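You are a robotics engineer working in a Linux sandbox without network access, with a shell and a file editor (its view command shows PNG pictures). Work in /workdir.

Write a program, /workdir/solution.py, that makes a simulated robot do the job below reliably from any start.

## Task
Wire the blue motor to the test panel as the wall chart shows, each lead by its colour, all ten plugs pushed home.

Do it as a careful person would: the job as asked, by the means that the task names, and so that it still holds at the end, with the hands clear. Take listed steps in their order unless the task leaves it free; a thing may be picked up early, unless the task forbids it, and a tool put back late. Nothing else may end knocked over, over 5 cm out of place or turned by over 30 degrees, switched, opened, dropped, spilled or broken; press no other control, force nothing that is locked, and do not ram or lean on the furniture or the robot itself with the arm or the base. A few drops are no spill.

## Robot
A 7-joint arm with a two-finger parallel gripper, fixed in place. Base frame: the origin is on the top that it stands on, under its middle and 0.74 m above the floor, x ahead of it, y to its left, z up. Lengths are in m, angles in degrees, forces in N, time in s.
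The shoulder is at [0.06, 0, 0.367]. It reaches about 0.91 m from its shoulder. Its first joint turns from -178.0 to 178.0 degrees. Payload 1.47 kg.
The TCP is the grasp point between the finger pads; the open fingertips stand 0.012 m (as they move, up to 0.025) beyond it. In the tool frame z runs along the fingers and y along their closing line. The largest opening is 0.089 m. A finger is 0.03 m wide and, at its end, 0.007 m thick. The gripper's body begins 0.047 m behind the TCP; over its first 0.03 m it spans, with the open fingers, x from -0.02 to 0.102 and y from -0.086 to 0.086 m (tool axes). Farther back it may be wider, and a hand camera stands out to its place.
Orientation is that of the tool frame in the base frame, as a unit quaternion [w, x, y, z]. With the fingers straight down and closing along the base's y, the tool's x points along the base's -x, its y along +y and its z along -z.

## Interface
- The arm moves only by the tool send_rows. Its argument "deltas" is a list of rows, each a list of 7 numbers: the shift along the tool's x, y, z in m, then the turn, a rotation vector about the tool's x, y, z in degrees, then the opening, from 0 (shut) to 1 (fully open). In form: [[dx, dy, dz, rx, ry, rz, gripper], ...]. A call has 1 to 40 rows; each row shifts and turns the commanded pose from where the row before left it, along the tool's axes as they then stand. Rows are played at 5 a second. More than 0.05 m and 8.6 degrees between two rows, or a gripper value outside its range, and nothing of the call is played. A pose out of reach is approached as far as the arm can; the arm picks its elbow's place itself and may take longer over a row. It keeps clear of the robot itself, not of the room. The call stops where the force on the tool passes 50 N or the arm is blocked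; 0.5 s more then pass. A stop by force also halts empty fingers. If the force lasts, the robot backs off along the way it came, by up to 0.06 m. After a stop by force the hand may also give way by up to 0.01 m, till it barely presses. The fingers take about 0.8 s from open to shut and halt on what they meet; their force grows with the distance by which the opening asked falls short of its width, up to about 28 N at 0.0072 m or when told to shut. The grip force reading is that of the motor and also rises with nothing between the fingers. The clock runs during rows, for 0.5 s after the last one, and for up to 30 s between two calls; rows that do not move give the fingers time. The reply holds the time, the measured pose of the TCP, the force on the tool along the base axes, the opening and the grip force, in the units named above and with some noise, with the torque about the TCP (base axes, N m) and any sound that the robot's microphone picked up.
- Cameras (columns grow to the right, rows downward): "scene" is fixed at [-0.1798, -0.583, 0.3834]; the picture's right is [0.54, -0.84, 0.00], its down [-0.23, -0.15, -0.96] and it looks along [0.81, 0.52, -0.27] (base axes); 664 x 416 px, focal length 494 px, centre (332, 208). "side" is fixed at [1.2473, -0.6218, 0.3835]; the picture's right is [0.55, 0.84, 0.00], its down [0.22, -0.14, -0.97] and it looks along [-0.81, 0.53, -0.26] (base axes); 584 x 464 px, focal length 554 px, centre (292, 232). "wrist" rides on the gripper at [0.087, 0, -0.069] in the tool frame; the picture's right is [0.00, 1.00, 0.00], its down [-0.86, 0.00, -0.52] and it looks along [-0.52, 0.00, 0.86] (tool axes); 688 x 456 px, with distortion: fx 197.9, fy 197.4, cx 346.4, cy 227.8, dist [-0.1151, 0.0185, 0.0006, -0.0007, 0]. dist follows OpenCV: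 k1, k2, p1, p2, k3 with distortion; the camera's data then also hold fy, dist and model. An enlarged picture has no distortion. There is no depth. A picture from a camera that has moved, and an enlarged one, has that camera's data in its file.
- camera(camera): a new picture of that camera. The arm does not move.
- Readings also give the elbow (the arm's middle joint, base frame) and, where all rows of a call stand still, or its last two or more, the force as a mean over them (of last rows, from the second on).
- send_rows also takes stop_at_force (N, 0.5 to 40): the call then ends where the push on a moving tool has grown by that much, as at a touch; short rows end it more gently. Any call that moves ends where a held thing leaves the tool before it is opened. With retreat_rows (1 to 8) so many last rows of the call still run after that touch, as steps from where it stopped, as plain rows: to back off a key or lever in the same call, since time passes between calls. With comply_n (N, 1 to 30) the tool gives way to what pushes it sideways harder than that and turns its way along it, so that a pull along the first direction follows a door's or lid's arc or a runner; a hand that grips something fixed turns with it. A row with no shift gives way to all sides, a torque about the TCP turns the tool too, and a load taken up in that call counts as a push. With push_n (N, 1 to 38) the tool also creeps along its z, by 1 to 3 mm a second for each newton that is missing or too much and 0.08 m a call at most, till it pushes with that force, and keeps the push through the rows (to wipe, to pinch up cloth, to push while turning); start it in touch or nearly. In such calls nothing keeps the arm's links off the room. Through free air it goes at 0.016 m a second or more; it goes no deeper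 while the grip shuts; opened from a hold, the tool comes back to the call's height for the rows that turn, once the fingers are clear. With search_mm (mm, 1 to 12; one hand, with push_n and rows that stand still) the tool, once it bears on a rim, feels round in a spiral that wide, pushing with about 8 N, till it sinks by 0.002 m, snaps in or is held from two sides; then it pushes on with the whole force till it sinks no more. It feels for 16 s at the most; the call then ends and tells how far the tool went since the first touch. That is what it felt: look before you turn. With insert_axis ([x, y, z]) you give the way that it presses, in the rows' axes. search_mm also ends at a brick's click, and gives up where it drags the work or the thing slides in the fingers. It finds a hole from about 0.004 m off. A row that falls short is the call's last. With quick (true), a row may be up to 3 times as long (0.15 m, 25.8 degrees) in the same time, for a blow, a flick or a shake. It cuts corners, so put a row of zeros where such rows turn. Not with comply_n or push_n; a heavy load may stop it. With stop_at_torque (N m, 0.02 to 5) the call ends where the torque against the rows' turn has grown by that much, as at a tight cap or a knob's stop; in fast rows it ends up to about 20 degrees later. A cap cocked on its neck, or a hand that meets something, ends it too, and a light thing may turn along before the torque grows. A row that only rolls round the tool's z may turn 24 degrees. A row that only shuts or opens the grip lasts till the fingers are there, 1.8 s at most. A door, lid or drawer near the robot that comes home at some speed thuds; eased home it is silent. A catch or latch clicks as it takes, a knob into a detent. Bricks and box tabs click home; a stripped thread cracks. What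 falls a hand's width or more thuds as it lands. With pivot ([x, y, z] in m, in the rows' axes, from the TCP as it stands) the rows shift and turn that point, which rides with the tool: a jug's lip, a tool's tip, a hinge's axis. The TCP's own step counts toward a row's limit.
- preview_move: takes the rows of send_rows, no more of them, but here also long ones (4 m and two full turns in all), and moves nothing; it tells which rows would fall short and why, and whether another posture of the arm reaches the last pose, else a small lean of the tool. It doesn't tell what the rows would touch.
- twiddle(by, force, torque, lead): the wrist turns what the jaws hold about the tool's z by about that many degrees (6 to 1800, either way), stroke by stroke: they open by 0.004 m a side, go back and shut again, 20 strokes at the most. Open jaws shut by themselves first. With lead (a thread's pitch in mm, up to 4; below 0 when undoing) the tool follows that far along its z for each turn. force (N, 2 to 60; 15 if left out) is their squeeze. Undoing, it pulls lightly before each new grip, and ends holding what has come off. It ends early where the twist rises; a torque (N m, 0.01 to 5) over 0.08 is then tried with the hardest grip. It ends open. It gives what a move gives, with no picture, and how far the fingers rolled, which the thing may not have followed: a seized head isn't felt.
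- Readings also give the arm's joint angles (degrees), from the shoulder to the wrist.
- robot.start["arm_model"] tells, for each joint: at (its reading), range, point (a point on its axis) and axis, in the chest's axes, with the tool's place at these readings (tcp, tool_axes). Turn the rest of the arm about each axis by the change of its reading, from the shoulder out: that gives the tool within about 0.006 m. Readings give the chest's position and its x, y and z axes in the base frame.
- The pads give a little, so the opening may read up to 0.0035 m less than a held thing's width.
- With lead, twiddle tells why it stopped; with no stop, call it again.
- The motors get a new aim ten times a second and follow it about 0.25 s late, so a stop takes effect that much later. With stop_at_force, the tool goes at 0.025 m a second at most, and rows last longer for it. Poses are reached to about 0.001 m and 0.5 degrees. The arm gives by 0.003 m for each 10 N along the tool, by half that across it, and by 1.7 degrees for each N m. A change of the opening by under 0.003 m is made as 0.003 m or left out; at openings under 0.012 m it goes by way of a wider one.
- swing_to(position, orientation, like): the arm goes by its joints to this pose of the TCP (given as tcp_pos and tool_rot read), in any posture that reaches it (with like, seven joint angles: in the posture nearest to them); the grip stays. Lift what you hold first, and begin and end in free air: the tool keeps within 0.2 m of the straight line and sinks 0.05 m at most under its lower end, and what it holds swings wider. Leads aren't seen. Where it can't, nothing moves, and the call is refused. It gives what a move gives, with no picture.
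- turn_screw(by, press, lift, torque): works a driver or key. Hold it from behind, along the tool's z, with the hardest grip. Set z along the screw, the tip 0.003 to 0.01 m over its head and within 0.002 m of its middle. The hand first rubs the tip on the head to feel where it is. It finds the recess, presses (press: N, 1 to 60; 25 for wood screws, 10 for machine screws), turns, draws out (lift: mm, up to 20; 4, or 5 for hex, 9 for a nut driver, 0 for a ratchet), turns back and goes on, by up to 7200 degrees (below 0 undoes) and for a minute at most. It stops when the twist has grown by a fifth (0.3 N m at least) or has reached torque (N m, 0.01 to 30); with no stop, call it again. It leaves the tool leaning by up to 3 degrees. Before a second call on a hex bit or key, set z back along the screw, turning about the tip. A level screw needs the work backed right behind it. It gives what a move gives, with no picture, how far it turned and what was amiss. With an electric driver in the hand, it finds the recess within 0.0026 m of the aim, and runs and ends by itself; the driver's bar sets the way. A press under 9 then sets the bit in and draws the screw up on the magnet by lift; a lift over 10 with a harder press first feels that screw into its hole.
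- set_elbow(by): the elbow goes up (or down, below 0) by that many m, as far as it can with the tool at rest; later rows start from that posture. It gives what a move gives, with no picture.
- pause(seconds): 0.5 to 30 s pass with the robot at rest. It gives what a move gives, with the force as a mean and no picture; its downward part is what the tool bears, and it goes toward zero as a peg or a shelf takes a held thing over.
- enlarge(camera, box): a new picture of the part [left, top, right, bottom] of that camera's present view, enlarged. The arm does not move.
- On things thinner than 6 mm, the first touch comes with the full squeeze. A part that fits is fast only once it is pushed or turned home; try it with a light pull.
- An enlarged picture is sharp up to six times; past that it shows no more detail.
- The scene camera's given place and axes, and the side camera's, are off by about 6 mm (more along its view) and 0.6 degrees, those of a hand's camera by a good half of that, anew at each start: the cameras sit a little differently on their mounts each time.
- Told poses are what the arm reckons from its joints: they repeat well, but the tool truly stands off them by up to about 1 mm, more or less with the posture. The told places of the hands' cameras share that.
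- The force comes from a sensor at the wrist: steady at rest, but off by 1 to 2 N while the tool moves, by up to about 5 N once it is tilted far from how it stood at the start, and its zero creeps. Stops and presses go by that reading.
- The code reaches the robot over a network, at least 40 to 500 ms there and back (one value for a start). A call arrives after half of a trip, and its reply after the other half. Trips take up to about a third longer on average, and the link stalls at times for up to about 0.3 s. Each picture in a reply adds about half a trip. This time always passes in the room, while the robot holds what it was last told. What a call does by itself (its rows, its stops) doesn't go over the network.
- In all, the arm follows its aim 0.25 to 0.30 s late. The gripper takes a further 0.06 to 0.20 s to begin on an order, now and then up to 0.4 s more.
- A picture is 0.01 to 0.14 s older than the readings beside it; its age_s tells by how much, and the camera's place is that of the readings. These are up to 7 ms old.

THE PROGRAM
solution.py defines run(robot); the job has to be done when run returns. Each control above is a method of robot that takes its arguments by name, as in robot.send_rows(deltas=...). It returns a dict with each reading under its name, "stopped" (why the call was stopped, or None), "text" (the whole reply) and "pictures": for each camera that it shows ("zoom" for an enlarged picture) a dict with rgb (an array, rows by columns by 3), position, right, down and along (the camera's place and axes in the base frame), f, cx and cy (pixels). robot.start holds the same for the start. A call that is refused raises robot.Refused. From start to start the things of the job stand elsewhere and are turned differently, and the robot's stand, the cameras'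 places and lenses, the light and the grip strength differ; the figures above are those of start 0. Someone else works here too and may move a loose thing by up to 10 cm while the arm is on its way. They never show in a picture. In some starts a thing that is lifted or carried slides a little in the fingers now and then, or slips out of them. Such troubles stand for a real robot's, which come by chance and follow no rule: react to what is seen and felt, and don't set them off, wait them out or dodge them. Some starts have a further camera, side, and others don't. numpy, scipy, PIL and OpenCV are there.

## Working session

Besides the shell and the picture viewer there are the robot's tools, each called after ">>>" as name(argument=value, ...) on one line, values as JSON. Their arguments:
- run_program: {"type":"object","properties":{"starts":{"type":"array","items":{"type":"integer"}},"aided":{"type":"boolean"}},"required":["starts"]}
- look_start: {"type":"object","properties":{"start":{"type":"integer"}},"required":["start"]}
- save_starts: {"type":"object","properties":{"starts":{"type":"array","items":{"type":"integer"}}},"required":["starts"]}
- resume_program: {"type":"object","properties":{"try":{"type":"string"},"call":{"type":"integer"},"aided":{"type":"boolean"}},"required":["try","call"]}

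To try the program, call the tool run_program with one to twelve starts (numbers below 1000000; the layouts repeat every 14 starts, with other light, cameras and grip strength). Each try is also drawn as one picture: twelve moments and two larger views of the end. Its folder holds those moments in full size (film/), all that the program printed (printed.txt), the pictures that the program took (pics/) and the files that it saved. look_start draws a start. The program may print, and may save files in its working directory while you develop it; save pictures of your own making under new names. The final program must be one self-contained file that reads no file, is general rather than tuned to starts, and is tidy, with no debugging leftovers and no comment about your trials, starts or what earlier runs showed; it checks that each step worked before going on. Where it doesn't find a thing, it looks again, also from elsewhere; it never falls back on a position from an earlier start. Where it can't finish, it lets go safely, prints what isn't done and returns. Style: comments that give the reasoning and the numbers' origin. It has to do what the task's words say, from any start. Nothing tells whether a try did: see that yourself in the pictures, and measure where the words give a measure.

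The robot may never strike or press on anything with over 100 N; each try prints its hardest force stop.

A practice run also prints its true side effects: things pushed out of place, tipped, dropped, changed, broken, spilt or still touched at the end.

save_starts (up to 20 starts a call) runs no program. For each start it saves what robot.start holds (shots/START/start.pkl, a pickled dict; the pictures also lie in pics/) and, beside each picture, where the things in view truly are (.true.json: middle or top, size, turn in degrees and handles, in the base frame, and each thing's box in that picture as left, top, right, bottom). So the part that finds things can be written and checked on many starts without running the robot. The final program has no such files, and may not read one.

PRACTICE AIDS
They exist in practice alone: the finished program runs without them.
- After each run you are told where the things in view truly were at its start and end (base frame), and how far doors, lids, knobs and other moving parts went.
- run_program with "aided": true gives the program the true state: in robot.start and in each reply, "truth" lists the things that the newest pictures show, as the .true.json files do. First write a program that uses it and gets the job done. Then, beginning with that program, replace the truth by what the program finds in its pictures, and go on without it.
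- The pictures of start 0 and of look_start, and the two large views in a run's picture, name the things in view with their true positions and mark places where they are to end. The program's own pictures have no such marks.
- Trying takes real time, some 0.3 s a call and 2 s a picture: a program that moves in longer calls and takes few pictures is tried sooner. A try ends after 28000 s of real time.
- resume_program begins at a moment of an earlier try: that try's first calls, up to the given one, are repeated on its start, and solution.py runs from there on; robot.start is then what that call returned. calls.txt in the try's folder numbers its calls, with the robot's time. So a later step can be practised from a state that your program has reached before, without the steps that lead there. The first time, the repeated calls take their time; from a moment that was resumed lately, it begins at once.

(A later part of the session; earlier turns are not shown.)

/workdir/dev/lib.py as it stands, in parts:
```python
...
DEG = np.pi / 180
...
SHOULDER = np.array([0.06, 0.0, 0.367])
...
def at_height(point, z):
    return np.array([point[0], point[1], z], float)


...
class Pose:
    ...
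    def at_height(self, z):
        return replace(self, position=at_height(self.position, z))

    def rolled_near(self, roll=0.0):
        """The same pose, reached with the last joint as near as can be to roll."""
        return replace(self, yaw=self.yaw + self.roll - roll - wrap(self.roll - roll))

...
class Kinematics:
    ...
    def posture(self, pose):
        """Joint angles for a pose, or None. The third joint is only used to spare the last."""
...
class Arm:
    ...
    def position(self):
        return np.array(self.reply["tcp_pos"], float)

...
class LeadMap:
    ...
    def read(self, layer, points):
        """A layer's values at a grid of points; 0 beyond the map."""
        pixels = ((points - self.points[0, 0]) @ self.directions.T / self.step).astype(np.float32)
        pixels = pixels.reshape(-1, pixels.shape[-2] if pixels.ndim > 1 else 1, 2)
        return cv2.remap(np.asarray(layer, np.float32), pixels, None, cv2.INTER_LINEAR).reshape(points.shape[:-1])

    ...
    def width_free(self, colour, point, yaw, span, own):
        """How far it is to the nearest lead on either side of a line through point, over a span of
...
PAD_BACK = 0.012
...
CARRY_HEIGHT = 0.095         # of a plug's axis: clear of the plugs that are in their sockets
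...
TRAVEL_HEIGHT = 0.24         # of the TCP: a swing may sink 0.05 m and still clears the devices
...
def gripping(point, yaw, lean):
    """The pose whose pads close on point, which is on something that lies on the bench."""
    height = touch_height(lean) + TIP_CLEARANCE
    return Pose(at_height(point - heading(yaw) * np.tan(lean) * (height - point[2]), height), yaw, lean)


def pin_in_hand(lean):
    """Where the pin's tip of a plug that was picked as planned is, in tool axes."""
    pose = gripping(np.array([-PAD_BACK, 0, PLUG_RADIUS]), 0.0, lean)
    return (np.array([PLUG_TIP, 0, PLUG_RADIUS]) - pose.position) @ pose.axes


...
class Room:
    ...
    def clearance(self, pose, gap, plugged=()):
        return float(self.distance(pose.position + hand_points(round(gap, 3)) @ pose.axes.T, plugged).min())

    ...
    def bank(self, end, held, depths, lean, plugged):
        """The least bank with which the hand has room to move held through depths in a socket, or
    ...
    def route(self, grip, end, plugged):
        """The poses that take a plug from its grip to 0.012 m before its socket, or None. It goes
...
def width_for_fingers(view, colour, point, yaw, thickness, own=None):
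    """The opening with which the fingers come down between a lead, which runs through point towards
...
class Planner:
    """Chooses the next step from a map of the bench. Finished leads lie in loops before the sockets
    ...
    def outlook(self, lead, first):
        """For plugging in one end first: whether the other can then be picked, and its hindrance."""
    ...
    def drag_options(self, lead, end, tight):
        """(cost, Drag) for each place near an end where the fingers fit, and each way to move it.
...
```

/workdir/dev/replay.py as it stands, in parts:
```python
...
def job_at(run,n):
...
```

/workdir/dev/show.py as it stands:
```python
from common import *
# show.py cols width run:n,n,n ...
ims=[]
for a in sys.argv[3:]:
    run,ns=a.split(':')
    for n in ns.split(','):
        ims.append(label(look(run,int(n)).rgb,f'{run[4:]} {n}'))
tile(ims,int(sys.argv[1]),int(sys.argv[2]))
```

>>> run_program(starts=[1,3,4,5,9,10,12], aided=true)

```text
start 1: the program ran to its end; ended at 1714 s after 974 calls; force stops 0; side effects: none; picture: runs/014_start1/film.png
truly, at the start (base frame, m): red test lead middle [0.42, 0.154, 0.003]; red plug middle [0.647, 0.19, 0.006], turned -101.0 degrees; red plug middle [0.193, 0.115, 0.006], turned 98.0 degrees; black test lead middle [0.562, 0.147, 0.004]; black plug middle [0.793, 0.153, 0.006], turned 76.0 degrees; black plug middle [0.33, 0.157, 0.007], turned -166.0 degrees; yellow test lead middle [0.515, 0.111, 0.003]; yellow plug middle [0.746, 0.119, 0.006], turned 61.0 degrees; yellow plug middle [0.3, 0.045, 0.006], turned 104.0 degrees; blue test lead middle [0.652, 0.064, 0.003]; blue plug middle [0.885, 0.053, 0.006], turned -4.0 degrees; blue plug middle [0.42, 0.075, 0.006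], turned 57.0 degrees; green test lead middle [0.425, 0.009, 0.003]; green plug middle [0.655, 0.047, 0.006], turned 42.0 degrees; green plug middle [0.195, -0.03, 0.006], turned 79.0 degrees; rewound blue motor middle [0.44, -0.118, 0.07], turned 178.0 degrees
truly, at the end (base frame, m): red test lead middle [0.565, 0.084, 0.031]; red plug middle [0.705, -0.019, 0.062], turned -60.0 degrees; red plug middle [0.443, -0.019, 0.062], turned 18.0 degrees; black test lead middle [0.525, 0.078, 0.03]; black plug middle [0.641, -0.042, 0.062], turned -130.0 degrees; black plug middle [0.409, -0.018, 0.062], turned 29.0 degrees; yellow test lead middle [0.598, 0.083, 0.032]; yellow plug middle [0.769, 0.003, 0.062], turned -161.0 degrees; yellow plug middle [0.476, -0.02, 0.062], turned 179.0 degrees; blue test lead middle [0.535, 0.067, 0.033]; blue plug middle [0.674, -0.031, 0.062], turned -26.0 degrees; blue plug middle [0.375, -0.017, 0.062], turned 26.0 degrees; green test lead middle [0.575, 0.071, 0.036]; green plug middle [0.738, -0.009, 0.062], turned 12.0 degrees; green plug middle [0.511, -0.022, 0.062], turned 177.0 degrees; grey test panel middle [0.734, -0.102, 0.07], turned -161.0 degrees
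All ten plugs are home.

start 3: the program ran to its end; ended at 730 s after 451 calls; force stops 0; side effects: none; picture: runs/014_start3/film.png
truly, at the start (base frame, m): red test lead middle [0.644, -0.147, 0.003]; red plug middle [0.411, -0.136, 0.006], turned -141.0 degrees; red plug middle [0.876, -0.157, 0.006], turned -122.0 degrees; black test lead middle [0.503, -0.103, 0.003]; black plug middle [0.273, -0.095, 0.006], turned -86.0 degrees; black plug middle [0.735, -0.125, 0.006], turned 76.0 degrees; yellow test lead middle [0.592, -0.051, 0.004]; yellow plug middle [0.362, -0.072, 0.006], turned -90.0 degrees; yellow plug middle [0.824, -0.041, 0.006], turned -164.0 degrees; blue test lead middle [0.51, -0.068, 0.004]; blue plug middle [0.291, -0.14, 0.006], turned 93.0 degrees; blue plug middle [0.74, -0.033, 0.006], turned -78.0 degrees; green test lead middle [0.642, 0.012, 0.003]; green plug middle [0.411, -0.014, 0.006], turned -141.0 degrees; green plug middle [0.874, 0.039, 0.006], turned -104.0 degrees
truly, at the end (base frame, m): red test lead middle [0.554, -0.072, 0.032]; red plug middle [0.414, 0.033, 0.062], turned 44.0 degrees; red plug middle [0.681, 0.028, 0.062], turned -24.0 degrees; black test lead middle [0.602, -0.07, 0.029]; black plug middle [0.482, 0.042, 0.062], turned 103.0 degrees; black plug middle [0.714, 0.032, 0.062], turned -21.0 degrees; yellow test lead middle [0.517, -0.054, 0.031]; yellow plug middle [0.347, 0.023, 0.062], turned 8.0 degrees; yellow plug middle [0.647, 0.023, 0.062], turned -36.0 degrees; blue test lead middle [0.599, -0.047, 0.032]; blue plug middle [0.448, 0.036, 0.062], turned 8.0 degrees; blue plug middle [0.748, 0.036, 0.062], turned -173.0 degrees; green test lead middle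 [0.642, 0.012, 0.003]; green plug middle [0.411, -0.014, 0.006], turned -141.0 degrees; green plug middle [0.874, 0.039, 0.006], turned -104.0 degrees; rewound blue motor middle [0.668, 0.126, 0.07], turned 7.0 degrees
Not done: the green plug at the panel, the green plug at the motor.

start 4: the program ran to its end; ended at 722 s after 443 calls; force stops 0; side effects: none; picture: runs/014_start4/film.png
truly, at the start (base frame, m): red test lead middle [0.501, 0.375, 0.003]; red plug middle [0.342, 0.205, 0.006], turned -92.0 degrees; red plug middle [0.66, 0.545, 0.006], turned -73.0 degrees; black test lead middle [0.283, 0.309, 0.004]; black plug middle [0.163, 0.116, 0.007], turned -45.0 degrees; black plug middle [0.384, 0.517, 0.006], turned 144.0 degrees; yellow test lead middle [0.46, 0.417, 0.003]; yellow plug middle [0.288, 0.26, 0.006], turned -77.0 degrees; yellow plug middle [0.632, 0.574, 0.006], turned -112.0 degrees; blue test lead middle [0.344, 0.366, 0.004]; blue plug middle [0.168, 0.215, 0.006], turned -77.0 degrees; blue plug middle [0.519, 0.518, 0.006], turned -53.0 degrees; green test lead middle [0.388, 0.464, 0.003]; green plug middle [0.218, 0.308, 0.006], turned -40.0 degrees; green plug middle [0.562, 0.618, 0.006], turned -48.0 degrees; grey test panel middle [0.147, 0.445, 0.07], turned 37.0 degrees
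truly, at the end (base frame, m): red test lead middle [0.351, 0.388, 0.037]; red plug middle [0.2, 0.375, 0.062], turned 102.0 degrees; red plug middle [0.373, 0.571, 0.062], turned 81.0 degrees; black test lead middle [0.37, 0.407, 0.032]; black plug middle [0.254, 0.415, 0.062], turned 43.0 degrees; black plug middle [0.402, 0.588, 0.062], turned 30.0 degrees; yellow test lead middle [0.308, 0.367, 0.044]; yellow plug middle [0.145, 0.334, 0.062], turned 45.0 degrees; yellow plug middle [0.344, 0.554, 0.062], turned -125.0 degrees; blue test lead middle [0.386, 0.421, 0.034]; blue plug middle [0.227, 0.395, 0.062], turned 53.0 degrees; blue plug middle [0.432, 0.605, 0.062], turned 30.0 degrees; green test lead middle [0.324, 0.376, 0.031]; green plug middle [0.173, 0.354, 0.062], turned 45.0 degrees; green plug middle [0.315, 0.536, 0.062], turned 30.0 degrees; grey test panel middle [0.147, 0.445, 0.07], turned 37.0 degrees
All ten plugs are home.

start 5: the program ran to its end; ended at 1877 s after 1066 calls; force stops 0; side effects: none; picture: runs/014_start5/film.png
truly, at the start (base frame, m): red test lead middle [0.5, 0.349, 0.003]; red plug middle [0.329, 0.191, 0.006], turned 165.0 degrees; red plug middle [0.672, 0.506, 0.006], turned -90.0 degrees; black test lead middle [0.394, 0.281, 0.003]; black plug middle [0.236, 0.11, 0.006], turned -70.0 degrees; black plug middle [0.553, 0.452, 0.006], turned -80.0 degrees; yellow test lead middle [0.475, 0.43, 0.003]; yellow plug middle [0.316, 0.259, 0.006], turned -71.0 degrees; yellow plug middle [0.634, 0.6, 0.006], turned -104.0 degrees; blue test lead middle [0.316, 0.331, 0.003]; blue plug middle [0.161, 0.158, 0.006], turned -134.0 degrees; blue plug middle [0.471, 0.505, 0.006],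 turned -72.0 degrees; green test lead middle [0.343, 0.421, 0.003]; green plug middle [0.181, 0.253, 0.006], turned -101.0 degrees; green plug middle [0.505, 0.589, 0.006], turned -64.0 degrees; grey test panel middle [0.124, 0.364, 0.07], turned 38.0 degrees
truly, at the end (base frame, m): red test lead middle [0.343, 0.325, 0.043]; red plug middle [0.179, 0.295, 0.062], turned 39.0 degrees; red plug middle [0.366, 0.502, 0.062], turned 44.0 degrees; black test lead middle [0.385, 0.357, 0.033]; black plug middle [0.232, 0.338, 0.062], turned 80.0 degrees; black plug middle [0.391, 0.526, 0.062], turned -126.0 degrees; yellow test lead middle [0.338, 0.321, 0.018]; yellow plug middle [0.191, 0.164, 0.007], turned 140.0 degrees; yellow plug middle [0.342, 0.478, 0.062], turned -118.0 degrees; blue test lead middle [0.367, 0.376, 0.035]; blue plug middle [0.206, 0.316, 0.062], turned -141.0 degrees; blue plug middle [0.415, 0.55, 0.062], turned 129.0 degrees; green test lead middle [0.361, 0.362, 0.023]; green plug middle [0.193, 0.268, 0.007], turned 110.0 degrees; green plug middle [0.318, 0.455, 0.062], turned 37.0 degrees; grey test panel middle [0.124, 0.364, 0.07], turned 38.0 degrees
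Not done: the yellow plug at the panel, the green plug at the panel.

start 9: the program ran to its end; ended at 870 s after 500 calls; force stops 0; side effects: none; picture: runs/014_start9/film.png
truly, at the start (base frame, m): red test lead middle [0.301, -0.521, 0.003]; red plug middle [0.138, -0.355, 0.006], turned 176.0 degrees; red plug middle [0.465, -0.687, 0.006], turned -165.0 degrees; black test lead middle [0.239, -0.387, 0.003]; black plug middle [0.072, -0.224, 0.006], turned 172.0 degrees; black plug middle [0.39, -0.563, 0.006], turned 152.0 degrees; yellow test lead middle [0.351, -0.472, 0.003]; yellow plug middle [0.192, -0.302, 0.006], turned -170.0 degrees; yellow plug middle [0.509, -0.643, 0.006], turned 153.0 degrees; blue test lead middle [0.353, -0.353, 0.003]; blue plug middle [0.22, -0.162, 0.006], turned 73.0 degrees; blue plug middle [0.487, -0.544, 0.006], turned -170.0 degrees; green test lead middle [0.479, -0.388, 0.003]; green plug middle [0.308, -0.231, 0.006], turned 145.0 degrees; green plug middle [0.663, -0.531, 0.006], turned -165.0 degrees; grey test panel middle [0.37, -0.148, 0.07], turned -45.0 degrees
truly, at the end (base frame, m): red test lead middle [0.308, -0.373, 0.035]; red plug middle [0.308, -0.209, 0.062], turned -62.0 degrees; red plug middle [0.478, -0.403, 0.062], turned 140.0 degrees; black test lead middle [0.338, -0.413, 0.03]; black plug middle [0.356, -0.258, 0.062], turned -36.0 degrees; black plug middle [0.495, -0.433, 0.062], turned 176.0 degrees; yellow test lead middle [0.288, -0.336, 0.036]; yellow plug middle [0.26, -0.161, 0.062], turned -44.0 degrees; yellow plug middle [0.46, -0.374, 0.062], turned -76.0 degrees; blue test lead middle [0.346, -0.41, 0.031]; blue plug middle [0.332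, -0.233, 0.062], turned -45.0 degrees; blue plug middle [0.513, -0.462, 0.062], turned -125.0 degrees; green test lead middle [0.479, -0.388, 0.003]; green plug middle [0.308, -0.231, 0.006], turned 145.0 degrees; green plug middle [0.663, -0.531, 0.006], turned -165.0 degrees; grey test panel middle [0.37, -0.148, 0.07], turned -45.0 degrees
Not done: the green plug at the panel, the green plug at the motor.

start 10: the program ran to its end; ended at 1131 s after 637 calls; force stops 0; side effects: none; picture: runs/014_start10/film.png
truly, at the start (base frame, m): red test lead middle [0.453, 0.177, 0.003]; red plug middle [0.686, 0.178, 0.006], turned 42.0 degrees; red plug middle [0.22, 0.177, 0.006], turned 60.0 degrees; black test lead middle [0.632, 0.091, 0.003]; black plug middle [0.856, 0.031, 0.006], turned 72.0 degrees; black plug middle [0.409, 0.153, 0.006], turned -105.0 degrees; yellow test lead middle [0.452, 0.131, 0.003]; yellow plug middle [0.685, 0.124, 0.006], turned 19.0 degrees; yellow plug middle [0.219, 0.14, 0.006], turned 27.0 degrees; blue test lead middle [0.63, 0.098, 0.004]; blue plug middle [0.86, 0.133, 0.006], turned 86.0 degrees; blue plug middle [0.4, 0.083, 0.006], turned -90.0 degrees; green test lead middle [0.431, -0.027, 0.003]; green plug middle [0.661, 0.009, 0.006], turned 42.0 degrees; green plug middle [0.201, -0.065, 0.006], turned 79.0 degrees; rewound blue motor middle [0.428, -0.129, 0.07], turned 168.0 degrees
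truly, at the end (base frame, m): red test lead middle [0.591, 0.059, 0.036]; red plug middle [0.714, -0.065, 0.062], turned -30.0 degrees; red plug middle [0.449, -0.031, 0.062], turned -141.0 degrees; black test lead middle [0.542, 0.059, 0.034]; black plug middle [0.647, -0.076, 0.062], turned -20.0 degrees; black plug middle [0.416, -0.025, 0.062], turned 106.0 degrees; yellow test lead middle [0.631, 0.054, 0.037]; yellow plug middle [0.781, -0.052, 0.062], turned -170.0 degrees; yellow plug middle [0.482, -0.04, 0.062], turned 153.0 degrees; blue test lead middle [0.54, 0.055, 0.037]; blue plug middle [0.681, -0.071, 0.062], turned -119.0 degrees; blue plug middle [0.383, -0.018, 0.062], turned 121.0 degrees; green test lead middle [0.629, 0.055, 0.032]; green plug middle [0.748, -0.059, 0.062], turned 155.0 degrees; green plug middle [0.515, -0.048, 0.062], turned 168.0 degrees; rewound blue motor middle [0.428, -0.13, 0.07], turned 167.0 degrees
All ten plugs are home.

start 12: the program ran to its end; ended at 32 s after 31 calls; force stops 0; side effects: none; picture: runs/014_start12/film.png
truly, at the start (base frame, m): red test lead middle [0.499, 0.269, 0.003]; red plug middle [0.342, 0.096, 0.006], turned -91.0 degrees; red plug middle [0.655, 0.442, 0.006], turned -72.0 degrees; black test lead middle [0.414, 0.298, 0.004]; black plug middle [0.243, 0.14, 0.006], turned -85.0 degrees; black plug middle [0.567, 0.472, 0.007], turned 59.0 degrees; yellow test lead middle [0.512, 0.391, 0.003]; yellow plug middle [0.329, 0.246, 0.006], turned -79.0 degrees; yellow plug middle [0.694, 0.536, 0.006], turned -150.0 degrees; blue test lead middle [0.333, 0.383, 0.003]; blue plug middle [0.186, 0.202, 0.006], turned -131.0 degrees; blue plug middle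 [0.48, 0.564, 0.006], turned -70.0 degrees; green test lead middle [0.37, 0.508, 0.003]; green plug middle [0.217, 0.332, 0.006], turned -98.0 degrees; green plug middle [0.523, 0.684, 0.006], turned -61.0 degrees; grey test panel middle [0.13, 0.461, 0.07], turned 51.0 degrees
truly, at the end (base frame, m): red test lead middle [0.499, 0.269, 0.003]; red plug middle [0.342, 0.096, 0.006], turned -91.0 degrees; red plug middle [0.655, 0.442, 0.006], turned -72.0 degrees; black test lead middle [0.414, 0.298, 0.004]; black plug middle [0.243, 0.14, 0.006], turned -85.0 degrees; black plug middle [0.567, 0.472, 0.007], turned 59.0 degrees; yellow test lead middle [0.512, 0.391, 0.003]; yellow plug middle [0.329, 0.246, 0.006], turned -79.0 degrees; yellow plug middle [0.694, 0.536, 0.006], turned -150.0 degrees; blue test lead middle [0.333, 0.383, 0.003]; blue plug middle [0.186, 0.202, 0.006], turned -131.0 degrees; blue plug middle [0.48, 0.564, 0.006], turned -70.0 degrees; green test lead middle [0.37, 0.508, 0.003]; green plug middle [0.217, 0.332, 0.006], turned -98.0 degrees; green plug middle [0.523, 0.684, 0.006], turned -61.0 degrees; rewound blue motor middle [0.327, 0.622, 0.07], turned 45.0 degrees
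Stopped: the chart could not be read.
Not done: no lead is plugged in.
```

```bash
cd /workdir
for s in 3 9; do echo "== $s"; grep -v letters runs/014_start$s/log.txt | cut -c1-170; done
```

```text
== 3
[19 t17] order ['green', 'yellow', 'blue', 'black', 'red']
[19 t17] yellow Drag cable [ 0.638 -0.046] [-0.018 -0.018] 0 
[36 t48] yellow Drag cable [ 0.759 -0.056] [-0.035 -0.035] 0 
[53 t82] yellow Drag plug [ 0.763 -0.084] [-0.012  0.022] 14 
[71 t116] yellow Drag cable [ 0.723 -0.083] [-0.012  0.022] 8 
[78 t129] TROUBLE the fingers came down on something
[84 t145] the yellow plug at the motor Pick
[93 t158] picked roll 138 lean 6 bank 0 skew 0 gap 0.0129 lower 0.0005
[99 t171] ring [ 0.0005 -0.      0.0012]
[101 t174] in 0.0018 [-0.9 -8.3  0.3]
[104 t178] in 0.0065 [-0.7 -4.9 -1.4]
[122 t198] push False 0.0:6 0.1:9 0.1:11 0.2:14 0.2:16 0.3:19 0.4:22 0.5:24 0.4:26 0.5:28 0.7:31 0.9:32 10.3:25 10.3:28 10.3:30 10.6:33 12.3:33 19.8:28
[127 t208] inspect motor {'green': None, 'yellow': 12.0, 'blue': None, 'black': None, 'red': None}
[132 t218] boot 0.009
[141 t227] push True 0.1:3 1.6:4 4.3:4 4.7:6 5.1:8 6.0:11 6.4:12 6.9:15 9.6:14
[146 t238] inspect motor {'green': None, 'yellow': 1.5, 'blue': None, 'black': None, 'red': None}
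[149 t241] yellow Drag cable [ 0.549 -0.088] [-0.018 -0.018] 0 
[166 t271] yellow Drag cable [ 0.525 -0.081] [-0.018 -0.018] 0 
[182 t299] yellow Drag cable [ 0.509 -0.083] [-0.018 -0.018] 0 
[199 t328] the yellow plug at the panel Pick
[208 t341] picked roll -17 lean 6 bank 0 skew 0 gap 0.0129 lower 0.0005
[214 t353] ring [ 0.0012 -0.      0.0011]
[216 t356] in 0.0092 [-1.4 -3.   0.9]
[222 t363] push True 2.7:2 4.4:5 5.9:8 6.3:13 8.5:13 10.2:15
[228 t374] blue Drag cable [ 0.654 -0.091] [0.012 0.022] 18 
[244 t403] the blue plug at the panel Pick
[254 t420] picked roll -77 lean 6 bank 0 skew 0 gap 0.0133 lower 0.0004
[260 t438] ring [-0.0006  0.      0.0013]
[262 t441] in 0.0081 [-0.6 -4.2 -0.3]
[268 t447] push True 3.2:4 5.1:4 6.3:7 6.9:9 7.8:11 10.4:10
[274 t459] the blue plug at the motor Pick
[283 t472] picked roll 167 lean 6 bank 0 skew 0 gap 0.0129 lower 0.0001
[289 t484] ring [-0.0015 -0.      0.0015]
[294 t490] in 0.0063 [-3.3 -4.1  1.5]
[304 t501] push True 0.9:6 1.5:7 7.0:5 7.0:6 7.5:9 8.2:11 8.6:12 8.8:14 9.1:16 13.8:15
[310 t512] the black plug at the motor Pick
[319 t526] picked roll 174 lean 6 bank 0 skew 0 gap 0.0129 lower 0.0009
[325 t539] ring [-0.001  -0.      0.0014]
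[327 t542] in 0.0066 [ 0.4 -4.2 -1.2]
[339 t555] push True 0.5:6 1.1:8 1.5:9 7.2:7 7.3:8 7.4:10 7.8:12 8.3:14 8.5:16 9.0:18 9.2:19 13.8:18
[345 t566] the black plug at the panel Pick
[354 t579] picked roll -14 lean 6 bank 0 skew 0 gap 0.0133 lower -0.0001
[360 t595] ring [-0.0008 -0.      0.0014]
[362 t598] in 0.0063 [-2.  -5.6 -0.1]
[370 t606] push True 1.0:8 5.7:5 6.3:8 6.7:10 7.3:13 7.8:16 8.5:19 12.9:16
[376 t617] the red plug at the panel Pick
[385 t630] picked roll -18 lean 6 bank 0 skew 0 gap 0.0129 lower 0.0006
[391 t643] ring [-0.      0.      0.0011]
[396 t649] in 0.0083 [-1.2 -3.4  1. ]
[402 t656] push True 2.8:3 4.2:5 4.9:8 6.0:10 8.9:10 10.7:12
[408 t666] the red plug at the motor Pick
[417 t680] picked roll 177 lean 12 bank 0 skew 0 gap 0.0133 lower 0.0001
[423 t695] ring [-0.0005  0.      0.0018]
[428 t700] in 0.0082 [ 0.  -2.2 -2.7]
[436 t709] push True 3.0:2 4.9:3 5.9:5 6.5:6 7.0:8 8.0:9 9.7:10 11.9:10
== 9
[19 t17] order ['green', 'blue', 'yellow', 'black', 'red']
[19 t17] yellow Drag plug [ 0.194 -0.302] [-0.04   0.069] -8 
[36 t53] blue Drag cable [ 0.45  -0.488] [-0.048 -0.013] 0 
[52 t84] blue Drag cable [ 0.38  -0.467] [-0.025  0.   ] 0 
[68 t115] blue Drag cable [ 0.335 -0.421] [-0.025  0.   ] 0 
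[84 t146] blue Drag cable [ 0.379 -0.505] [0.018 0.018] 6 
[102 t182] the blue plug at the motor Pick
[111 t195] picked roll 151 lean 6 bank 0 skew 0 gap 0.0128 lower 0.0006
[117 t207] ring [-0.0011 -0.      0.0015]
[119 t210] in 0.0057 [-1.2 -4.4 -0.2]
[131 t224] push True 1.0:7 1.5:8 6.2:6 6.6:9 6.6:10 7.0:13 7.8:15 8.3:17 8.3:19 8.5:21 9.2:23 13.3:21
[137 t236] blue Drag cable [ 0.251 -0.234] [-0.018 -0.018] 16 
[153 t266] the blue plug at the panel Pick
[157 t274] TROUBLE the blue plug can't be taken as it lies
[162 t284] the blue plug at the panel Pick
[166 t290] TROUBLE the blue plug can't be taken as it lies
[171 t300] blue Drag cable [ 0.281 -0.316] [0.018 0.018] 0 
[187 t330] blue Drag cable [ 0.26  -0.256] [-0.018 -0.018] 0 
[204 t362] the blue plug at the panel Pick
[213 t376] picked roll -8 lean 6 bank 0 skew 0 gap 0.0128 lower 0.0006
[219 t390] ring [-0.0005 -0.      0.0013]
[224 t396] in 0.0074 [ 0.9 -6.2  0.3]
[232 t405] push True 2.8:5 4.7:5 5.8:8 6.6:12 7.3:15 9.0:16 10.4:18 12.0:20
[238 t416] the yellow plug at the motor Pick
[247 t430] picked roll 172 lean 6 bank 0 skew 0 gap 0.0128 lower 0.0002
[253 t447] ring [0.     0.     0.0012]
[258 t453] in 0.0092 [ 0.2 -3.  -1.6]
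[264 t460] push True 2.3:3 3.1:5 3.6:6 4.3:9 5.0:11 9.4:9
[270 t470] the yellow plug at the panel Pick
[280 t486] picked roll -20 lean 6 bank 0 skew 0 gap 0.0128 lower -0.0004
[286 t498] ring [0.0004 0.     0.0012]
[291 t504] in 0.0088 [ 0.9 -4.2  0.2]
[297 t511] push True 2.3:6 4.4:7 5.1:11 6.2:15 8.1:17 10.9:18
[303 t523] the black plug at the motor Pick
[312 t536] picked roll 178 lean 6 bank 0 skew 0 gap 0.0128 lower -0.0004
[318 t550] ring [-0.0007 -0.      0.0015]
[323 t556] in 0.0056 [-0.8 -5.3 -0.7]
[332 t566] push True 2.1:5 5.2:6 5.8:7 6.4:9 6.9:11 7.2:12 7.7:14 9.7:16 12.0:15
[338 t577] the black plug at the panel Pick
[348 t593] picked roll -38 lean 6 bank 0 skew 0 gap 0.0132 lower -0.0001
[354 t611] ring [-0.0012 -0.      0.0015]
[359 t617] in 0.0073 [ 1.8 -5.8 -3.3]
[367 t626] push True 2.5:4 4.9:5 6.2:8 6.9:11 7.4:13 8.1:15 8.3:20 11.0:19
[373 t638] red Drag cable [ 0.182 -0.397] [0.   0.11] -34 
[390 t675] red Drag plug [ 0.17  -0.228] [-0.15  0.  ] 34 
[407 t714] red Drag cable [ 0.311 -0.511] [0.022 0.013] 14 
[425 t749] the red plug at the motor Pick
[434 t763] picked roll 155 lean 6 bank 0 skew 0 gap 0.0128 lower 0.0009
[440 t777] ring [-0.0002  0.      0.0013]
[443 t781] in 0.0063 [-0.9 -4.9  0.1]
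[452 t791] push True 0.4:7 5.4:4 6.2:7 6.5:9 7.2:11 7.7:13 8.1:15 8.5:18 12.7:16
[458 t803] the red plug at the panel Pick
[468 t819] picked roll -55 lean 6 bank 0 skew 0 gap 0.0132 lower -0.0002
[474 t836] ring [-0.0002  0.      0.0017]
[479 t843] in 0.008 [ 0.8 -4.9 -0.9]
[485 t849] push True 2.8:4 4.8:4 6.2:8 6.8:11 9.7:12 11.7:11
```

```bash
cd /workdir && for s in 5; do echo "== $s"; grep -v "letters\|ring\|\] in " runs/014_start$s/log.txt | cut -c1-150; done; cat src/50_chart.py
```

```text
== 5
[22 t20] order ['yellow', 'green', 'blue', 'black', 'red']
[22 t20] yellow Drag plug [0.316 0.261] [-0.078 -0.078] -3 
[38 t53] yellow Drag plug [0.549 0.512] [-0.022  0.012] 17 
[55 t86] yellow Drag plug [0.237 0.184] [-0.018 -0.018] 0 
[72 t117] yellow Drag plug [0.508 0.501] [0.006 0.024] 6 
[90 t151] the yellow plug at the motor Pick
[99 t164] picked roll 172 lean 6 bank 0 skew 0 gap 0.0131 lower -0.0001
[115 t191] push True 2.1:4 3.8:5 4.4:8 4.8:9 5.7:11 6.3:14 8.8:13 10.4:14
[121 t201] yellow Drag plug [0.254 0.196] [-0.022 -0.013] -5 
[138 t232] yellow Drag cable [0.268 0.227] [-0.018  0.018] 0 
[154 t261] yellow Drag cable [0.273 0.266] [ 0.095 -0.055] 0 
[172 t296] yellow Drag cable [0.364 0.199] [-0.078  0.078] 0 
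[189 t330] yellow Drag cable [0.295 0.283] [ 0.095 -0.055] 0 
[205 t362] yellow Drag plug [0.294 0.207] [-0.018  0.018] -5 
[221 t389] yellow Drag plug [0.296 0.229] [-0.018 -0.018] 16 
[237 t417] yellow Drag plug [0.26  0.202] [-0.018 -0.018] 11 
[253 t445] yellow Drag plug [0.233 0.181] [-0.013 -0.022] 9 
[269 t474] yellow Drag cable [0.312 0.216] [-0.018  0.018] 0 
[286 t504] the green plug at the motor Pick
[295 t517] picked roll 175 lean 6 bank 0 skew 12 gap 0.0131 lower -0.0
[312 t547] push True 0.6:10 5.4:6 5.7:9 6.4:12 6.9:14 7.1:16 7.7:18 7.8:21 12.7:17
[318 t557] green Drag cable [0.34  0.388] [ 0.048 -0.013] 0 
[324 t567] TROUBLE the fingers came down on something
[329 t580] green Drag cable [0.32  0.383] [0.05 0.  ] 0 
[345 t610] green Drag cable [0.316 0.359] [ 0.006 -0.024] 0 
[362 t639] green Drag cable [0.387 0.377] [ 0.006 -0.024] 0 
[379 t669] green Drag cable [0.367 0.339] [-0.018  0.018] 0 
[395 t696] green Drag cable [0.411 0.406] [-0.024 -0.006] 0 
[399 t705] TROUBLE the green lead is not where it was
[404 t715] green Drag cable [0.377 0.372] [ 0.006 -0.024] 0 
[421 t744] green Drag cable [0.346 0.33 ] [-0.013  0.022] 0 
[438 t774] green Drag cable [0.397 0.379] [ 0.013 -0.022] 0 
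[445 t784] TROUBLE the fingers came down on something
[450 t797] green Drag cable [0.402 0.399] [-0.024 -0.006] 0 
[454 t804] TROUBLE the green lead is not where it was
[459 t815] blue Drag cable [0.217 0.229] [0.069 0.04 ] 0 
[475 t846] blue Drag cable [0.266 0.243] [-0.013  0.022] 0 
[491 t876] the blue plug at the panel Pick
[495 t883] TROUBLE the blue plug can't be taken as it lies
[500 t893] the blue plug at the panel Pick
[504 t899] TROUBLE the blue plug can't be taken as it lies
[509 t908] blue Drag cable [0.257 0.273] [ 0.018 -0.018] 0 
[525 t937] blue Drag cable [0.469 0.479] [ 0.095 -0.055] 0 
[542 t971] the blue plug at the panel Pick
[546 t978] TROUBLE the blue plug can't be taken as it lies
[551 t988] the blue plug at the motor Pick
[560 t1000] picked roll 145 lean 6 bank 0 skew 0 gap 0.0128 lower -0.0005
[579 t1028] push True 4.3:5 5.9:6 6.1:8 6.6:10 7.1:12 7.0:14 7.5:16 8.3:18 8.6:21 12.5:19
[585 t1040] blue Drag cable [0.294 0.274] [-0.043 -0.025] -13 
[601 t1069] blue Drag cable [0.457 0.443] [ 0.069 -0.04 ] 0 
[613 t1088] snagged [0.4661 0.4397 0.0438] [-1.6  2.3  0.1]
[621 t1106] blue Drag cable [0.476 0.506] [0.035 0.035] 0 
[626 t1116] TROUBLE the blue lead is not where it was
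[632 t1128] blue Drag cable [0.406 0.39 ] [-0.025  0.   ] -14 
[636 t1135] TROUBLE the blue lead is not where it was
[641 t1145] blue Drag cable [0.396 0.376] [-0.022  0.013] 0 
[657 t1174] the blue plug at the panel Pick
[661 t1181] TROUBLE the blue plug can't be taken as it lies
[666 t1191] the blue plug at the panel Pick
[670 t1198] TROUBLE the blue plug can't be taken as it lies
[675 t1207] blue Drag cable [0.353 0.354] [-0.022  0.013] 0 
[691 t1236] blue Drag cable [0.329 0.354] [-0.013  0.022] 0 
[707 t1264] the blue plug at the panel Pick
[717 t1278] picked roll -17 lean 6 bank 0 skew 0 gap 0.0128 lower -0.0001
[730 t1299] push True 2.0:4 2.7:7 3.5:10 4.2:13 7.8:11
[736 t1310] the black plug at the motor Pick
[745 t1322] picked roll 176 lean 6 bank 0 skew 0 gap 0.0128 lower 0.0003
[767 t1352] push True 1.1:7 1.6:8 6.2:6 6.7:8 7.2:11 7.7:13 8.1:15 8.4:17 8.8:19 9.0:20 13.4:19
[773 t1363] the black plug at the panel Pick
[783 t1378] picked roll -21 lean 6 bank 0 skew 0 gap 0.0128 lower 0.0001
[800 t1404] push True 2.5:4 3.3:7 4.2:10 4.7:13 5.7:16 9.6:13
[806 t1414] the red plug at the panel Pick
[816 t1430] picked roll -10 lean 6 bank 0 skew 0 gap 0.0131 lower 0.0003
[832 t1455] push True 1.8:5 2.7:8 3.6:12 4.3:15 8.1:12
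[838 t1466] the red plug at the motor Pick
[842 t1472] TROUBLE the red plug can't be taken as it lies
[847 t1480] the red plug at the motor Pick
[851 t1486] TROUBLE the red plug can't be taken as it lies
[856 t1495] red Drag plug [0.554 0.413] [-0.018  0.018] 13 
[873 t1526] the red plug at the motor Pick
[882 t1539] picked roll 171 lean 6 bank 0 skew 0 gap 0.0128 lower 0.0006
[899 t1565] push True 4.4:3 5.1:5 5.6:7 6.0:9 6.7:11 7.1:12 7.7:14 11.8:13
[905 t1576] yellow Drag plug [0.22 0.17] [ 0.013 -0.022] 14 
[923 t1608] yellow Drag plug [0.232 0.149] [ 0.018 -0.018] 8 
[941 t1642] yellow Drag plug [0.249 0.132] [ 0.012 -0.022] 8 
[959 t1678] yellow Drag cable [0.278 0.175] [-0.022  0.013] 0 
[977 t1711] yellow Drag plug [0.233 0.146] [ 0.022 -0.013] 10 
[995 t1744] yellow Drag cable [0.26  0.163] [0.024 0.006] 6 
[1013 t1777] yellow Drag plug [0.271 0.121] [-0.024  0.006] -18 
[1031 t1811] yellow Drag cable [0.275 0.187] [-0.022  0.013] 0 
[1049 t1844] yellow Drag cable [0.251 0.202] [-0.018  0.018] 0 
# ------------------------------------------------------------------------------------ the chart

def on_paper(colours, reach):
    """Colours as parts of the paper's, which is the lightest within reach pixels."""
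    window = np.ones((reach, reach), np.uint8)
    paper = cv2.morphologyEx(cv2.GaussianBlur(colours, (0, 0), 1.5), cv2.MORPH_CLOSE, window)
    return colours / np.maximum(cv2.blur(paper, (reach // 2, reach // 2)), 1)


def glyph(colours):
    """The label in the middle of an upright patch as a small picture of fixed size, or None.
    Marks that run out of the patch belong to the neighbours."""
    grey = colours.mean(axis=2)
    ink, paper = np.percentile(grey, [3, 85])
    if ink > 0.6 * paper:
        return None
    dark = np.clip((paper - grey) / (paper - ink), 0, 1)
    count, marks, stats, _ = cv2.connectedComponentsWithStats((dark > 0.55).astype(np.uint8))
    height, width = grey.shape
    whole = [i for i, (x, y, w, h, _) in enumerate(stats[1:], 1)
             if x > 0 and y > 0 and x + w < width and y + h < height and h > 0.4 * height]
    if not whole:
        return None
    rows, columns = np.nonzero(np.isin(marks, whole))
    label = dark[rows.min():rows.max() + 1, columns.min():columns.max() + 1].astype(np.float32)
    label = cv2.GaussianBlur(cv2.resize(label, (28, 36), interpolation=cv2.INTER_AREA), (0, 0), 1.0)
    label = label.ravel() - label.mean()
    return label / np.linalg.norm(label)


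def socket_labels(picture, device):
    """The glyphs over a device's sockets, or None. They stand 0.013 to 0.037 m over them."""
    labels = [glyph(picture.sample(grid(socket, device.along, -UP, (-0.0165, 0.0165), (-0.0395, -0.0100), 0.0003))[0])
              for socket in device.sockets]
    return None if any(label is None for label in labels) else labels


def ink_colour(part):
    """The name of an ink from the part of the paper's light that it returns."""
    red, green, blue = part
    if max(part) < 0.35 and np.ptp(part) < 0.12:
        return "black"
    if min(red, green) > 1.8 * blue and green > 0.6 * red:
        return "yellow"
    return COLOURS[int(np.argmax(part))]


def chart_rows(picture, bench):
    """For each colour the glyphs left and right of its bar on the chart, or None. A bar ends in
    two blocks, which are thicker than any letter's stroke."""
    # The wall's distance is only a guess; it sets the scale, and sizes are tested loosely.
    step = 0.001
    points = grid(bench.point(0, 0.42, 0), bench.along, -UP, (-0.38, 0.38), (-0.42, 0.04), step)
    colours, seen = picture.sample(points)
    part = on_paper(colours, 61)
    ink = ((part.min(axis=2) < 0.55) & seen).astype(np.uint8)
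    count, marks, stats, middles = cv2.connectedComponentsWithStats(cv2.morphologyEx(ink, cv2.MORPH_OPEN, disc(13)))
    blocks = {colour: [] for colour in COLOURS}
    for i, (_, _, width, height, area) in enumerate(stats[1:], 1):
        if 18 < width < 50 and 13 < height < 36 and width > height and area > 0.7 * width * height:
            blocks[ink_colour(np.median(part[marks == i], axis=0))].append(middles[i])
    bars = {}
    for colour, found in blocks.items():
        pairs = [(a, b) for a, b in itertools.permutations(found, 2)
                 if 120 < b[0] - a[0] < 300 and abs(b[1] - a[1]) < 0.2 * (b[0] - a[0])
                 and ink[tuple(np.round(np.linspace(a, b, 40)).astype(int).T[::-1])].mean() > 0.95]
        if len(pairs) != 1:
            return None
        bars[colour] = pairs[0]
    # The blocks form two columns of evenly spaced rows, which takes the slant out of the letters.
    order = sorted(bars, key=lambda colour: bars[colour][0][1])
    flat = np.array([(side, row) for row in range(5) for side in (0, 1)], np.float32)
    ends = np.array([bars[colour] for colour in order], np.float32).reshape(-1, 2)
    slant, _ = cv2.findHomography(flat, ends)
    if slant is None or np.abs(cv2.perspectiveTransform(flat[None], slant)[0] - ends).max() > 4:
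        return None
    rows = {}
    for row, colour in enumerate(order):
        # The labels' middles lie 0.29 of a bar's length beyond its blocks.
        patches = [np.dstack(np.meshgrid(middle + np.linspace(-0.17, 0.17, 110), row + np.linspace(-0.6, 0.6, 90)))
                   for middle in (-0.29, 1.29)]
        rows[colour] = [glyph(cv2.remap(colours, cv2.perspectiveTransform(patch.astype(np.float32), slant),
                                        None, cv2.INTER_LINEAR)) for patch in patches]
    return None if any(label is None for pair in rows.values() for label in pair) else rows


def match_labels(wanted, labels):
    """For each glyph of a chart's column the index of its socket, and how sure that is: chart and
    devices are lettered alike, so each glyph must be more like its partner than like any other."""
    likeness = np.array(wanted) @ np.array(labels).T
    _, partners = linear_sum_assignment(-likeness)
    own = likeness[np.arange(5), partners]
    likeness[np.arange(5), partners] = -1
    return partners, float(min(own.min() - 0.6, (own - likeness.max(axis=1)).min()))


def read_chart(picture, bench, devices, labels):
    """{colour: [(device, socket index), (device, socket index)]}, or None if it can't be read."""
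    rows = chart_rows(picture, bench)
    if rows is None:
        return None
    readings = []
    for order in ((0, 1), (1, 0)):
        matches = [match_labels([rows[colour][column] for colour in COLOURS], labels[i])
                   for column, i in enumerate(order)]
        wiring = {colour: [(devices[i], int(match[0][row])) for i, match in zip(order, matches)]
                  for row, colour in enumerate(COLOURS)}
        readings.append((min(match[1] for match in matches), wiring))
    sureness, wiring = max(readings, key=lambda reading: reading[0])
    return wiring if sureness > 0.02 else None
```

```bash
cd /workdir && cat > dev/why.py <<'E'
from replay import *
def why(room,view,end,plug,plugged,forecast=False):
    if plug is None: return 'no plug'
    point=plug.point(-PAD_BACK); out=[f"r{np.linalg.norm((plug.centre-SHOULDER)[:2]):.3f} lk{plug.likeness:.2f}"]
    if view.read(view.inside,point)<0.008: return 'edge'
    free=view.width_free(plug.colour,point,plug.yaw,(-0.017,0.017),1.0 if forecast else 0.0115); out.append(f'free{free*1000:.0f}')
    gap=width_for_fingers(view,plug.colour,point,plug.yaw,0.013,1.0 if forecast else None) or 0.02
    for lean in (6,12):
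        g=gripping(point,plug.yaw,lean*DEG).rolled_near(end.roll)
        ik=[int(room.kinematics.posture(g.at_height(z)) is not None) for z in (g.position[2]-0.005,CARRY_HEIGHT+0.025,TRAVEL_HEIGHT)]
        b=room.bank(end,pin_in_hand(g.lean),(-0.012,0.018),g.lean,plugged)
        out.append(f"[roll{g.roll/DEG:.0f} clr{room.clearance(g,gap)*1000:.0f} ik{''.join(map(str,ik))} bank{None if b is None else round(b/DEG)} route{int(room.route(g,end,plugged) is not None)}]")
    return ' '.join(out)
if __name__=='__main__':
    colours=sys.argv[1].split(',')
    for a in sys.argv[2:]:
        run,ns=a.split(':')
        for n in ns.split(','):
            job,m,pics,n=job_at(run,int(n)); P=Planner(job.room,m,job.leads)
            for l in job.leads:
                if l.colour in colours:
                    for e in l.loose:
                        print(run[4:],n,e,why(job.room,m,e,e.plug,P.plugged),'line',None if e.line is None else len(e.line),'opts',None if e.line is None else len(list(P.drag_options(l,e,False))),'outlook',P.outlook(l,e))
E
python dev/why.py green 014_start3:19 014_start9:19; python dev/why.py yellow 014_start3:19,36,53,71,149,166,182,199 014_start5:22,38,55,72,121,138,154,205,253,269
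```

```text
start3 19 the green plug at the panel r0.352 lk0.84 free30 [roll-9 clr0 ik111 bank0 route1] [roll-9 clr0 ik111 bank0 route1] line 99 opts 1270 outlook (False, 0.2089328652074232)
start3 19 the green plug at the motor r0.818 lk0.84 free30 [roll175 clr11 ik000 bank0 route0] [roll175 clr6 ik000 bank0 route0] line 98 opts 928 outlook (np.False_, 0.10292855302106332)
start9 19 the green plug at the panel r0.338 lk0.84 free28 [roll7 clr0 ik111 bank0 route0] [roll7 clr0 ik111 bank0 route0] line 58 opts 0 outlook (False, 0.2636294194661407)
start9 19 the green plug at the motor r0.806 lk0.85 free30 [roll176 clr0 ik000 bank0 route0] [roll176 clr0 ik000 bank0 route0] line 58 opts 784 outlook (np.False_, 0.1739948570252785)
start3 19 the yellow plug at the panel r0.310 lk0.79 free9 [roll-18 clr46 ik111 bank0 route1] [roll-18 clr46 ik111 bank0 route1] line 99 opts 416 outlook (np.False_, 0.14636708431143183)
start3 19 the yellow plug at the motor r0.768 lk0.86 free30 [roll172 clr32 ik000 bank0 route1] [roll172 clr32 ik111 bank0 route1] line 99 opts 1294 outlook (False, 0.09346319699776948)
start3 36 the yellow plug at the panel r0.299 lk0.78 free7 [roll-23 clr43 ik111 bank0 route1] [roll-23 clr42 ik111 bank0 route1] line 99 opts 704 outlook (False, 0.08541949806977975)
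start3 36 the yellow plug at the motor r0.750 lk0.86 free30 [roll164 clr36 ik111 bank0 route1] [roll164 clr36 ik111 bank0 route1] line 99 opts 1292 outlook (False, 0.08459520394728345)
start3 53 the yellow plug at the panel r0.286 lk0.74 free7 [roll-41 clr31 ik111 bank0 route1] [roll-41 clr27 ik111 bank0 route1] line 99 opts 0 outlook (True, 0.012179725074882465)
start3 53 the yellow plug at the motor r0.719 lk0.85 free30 [roll153 clr67 ik111 bank0 route1] [roll153 clr68 ik111 bank0 route1] line 99 opts 1074 outlook (False, 0.08400000631809235)
start3 71 the yellow plug at the panel r0.285 lk0.73 free7 [roll-41 clr31 ik111 bank0 route1] [roll-41 clr27 ik111 bank0 route1] line 99 opts 0 outlook (True, 0.0010333437161819188)
start3 71 the yellow plug at the motor r0.707 lk0.82 free30 [roll139 clr48 ik111 bank0 route1] [roll139 clr51 ik111 bank0 route1] line 99 opts 1126 outlook (False, 0.08400000631809235)
start3 149 the yellow plug at the panel r0.286 lk0.73 free7 [roll-41 clr31 ik111 bank0 route1] [roll-41 clr27 ik111 bank0 route1] line 100 opts 98 outlook (True, 0.0)
start3 166 the yellow plug at the panel r0.282 lk0.85 free7 [roll-41 clr29 ik111 bank0 route1] [roll-41 clr25 ik111 bank0 route1] line 100 opts 200 outlook (True, 0.0)
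start3 182 the yellow plug at the panel r0.269 lk0.79 free11 [roll-33 clr29 ik111 bank0 route1] [roll-32 clr26 ik111 bank0 route1] line 100 opts 100 outlook (True, 0.0)
start3 199 the yellow plug at the panel r0.250 lk0.84 free21 [roll-18 clr26 ik111 bank0 route1] [roll-18 clr26 ik111 bank0 route1] line 100 opts 1490 outlook (True, 0.0)
start5 22 the yellow plug at the panel r0.364 lk0.86 free30 [roll-2 clr57 ik111 bankNone route0] [roll-2 clr57 ik111 bankNone route0] line 99 opts 3466 outlook (np.False_, 0.15657562298696742)
start5 22 the yellow plug at the motor r0.832 lk0.85 free30 [roll178 clr125 ik000 bank0 route0] [roll178 clr123 ik000 bank0 route0] line 98 opts 3428 outlook (np.False_, 0.046932399346745035)
start5 38 the yellow plug at the panel r0.253 lk0.85 free30 [roll1 clr45 ik111 bankNone route0] [roll1 clr53 ik111 bankNone route0] line 98 opts 3462 outlook (True, 0.06263948931452097)
start5 38 the yellow plug at the motor r0.720 lk0.85 free30 [roll181 clr71 ik111 bank0 route1] [roll181 clr70 ik111 bank0 route1] line 98 opts 3458 outlook (False, 0.0)
start5 55 the yellow plug at the panel r0.254 lk0.86 free30 [roll1 clr45 ik111 bankNone route0] [roll1 clr54 ik111 bankNone route0] line 98 opts 3436 outlook (False, 0.11897189172689454)
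start5 55 the yellow plug at the motor r0.716 lk0.85 free30 [roll166 clr49 ik111 bank0 route1] [roll166 clr49 ik111 bank0 route1] line 99 opts 3530 outlook (False, 0.0)
start5 72 the yellow plug at the panel r0.228 lk0.86 free30 [roll-1 clr27 ik111 bankNone route0] [roll-1 clr34 ik111 bankNone route0] line 99 opts 3486 outlook (False, 0.09582689322753667)
start5 72 the yellow plug at the motor r0.694 lk0.86 free30 [roll176 clr48 ik111 bank0 route1] [roll176 clr48 ik111 bank0 route1] line 98 opts 3530 outlook (False, 0.0)
start5 121 the yellow plug at the panel r0.264 lk0.85 free30 [roll-7 clr53 ik111 bankNone route0] [roll-6 clr61 ik111 bankNone route0] line 98 opts 3848 outlook (True, 0.0)
start5 138 the yellow plug at the panel r0.239 lk0.86 free30 [roll-2 clr30 ik111 bankNone route0] [roll-2 clr38 ik111 bankNone route0] line 99 opts 3740 outlook (True, 0.0)
start5 154 the yellow plug at the panel r0.242 lk0.86 free7 [roll3 clr12 ik111 bankNone route0] [roll2 clr21 ik111 bankNone route0] line 98 opts 2176 outlook (True, 0.0)
start5 205 the yellow plug at the panel r0.311 lk0.86 free13 [roll38 clr101 ik111 bankNone route0] [roll38 clr108 ik111 bankNone route0] line 99 opts 990 outlook (True, 0.0)
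start5 253 the yellow plug at the panel r0.257 lk0.85 free30 [roll22 clr58 ik111 bankNone route0] [roll22 clr71 ik111 bankNone route0] line 99 opts 1238 outlook (True, 0.0)
start5 269 the yellow plug at the panel r0.234 lk0.85 free30 [roll12 clr42 ik111 bankNone route0] [roll12 clr52 ik111 bankNone route0] line 100 opts 1702 outlook (True, 0.0)
```

```bash
cd /workdir && ls runs/014_start12/look*.pkl | tail -7; python dev/show.py 3 600 014_start12:18,20,22,24,26,28
```

```text
runs/014_start12/look0019.pkl
runs/014_start12/look0021.pkl
runs/014_start12/look0023.pkl
runs/014_start12/look0025.pkl
runs/014_start12/look0027.pkl
runs/014_start12/look0030.pkl
runs/014_start12/look0031.pklTraceback (most recent call last):
  File "/workdir/dev/show.py", line 7, in <module>
    ims.append(label(look(run,int(n)).rgb,f'{run[4:]} {n}'))
                     ~~~~^^^^^^^^^^^^
  File "/workdir/dev/common.py", line 28, in look
    d=pickle.load(open(f'/workdir/runs/{run}/look{n:04d}.pkl','rb'))
                  ~~~~^^^^^^^^^^^^^^^^^^^^^^^^^^^^^^^^^^^^^^^^^^^^^
FileNotFoundError: [Errno 2] No such file or directory: '/workdir/runs/014_start12/look0018.pkl'
```

```bash
cd /workdir && python dev/show.py 3 600 014_start12:17,19,21,23,25,27
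```

```text
(no output)
```

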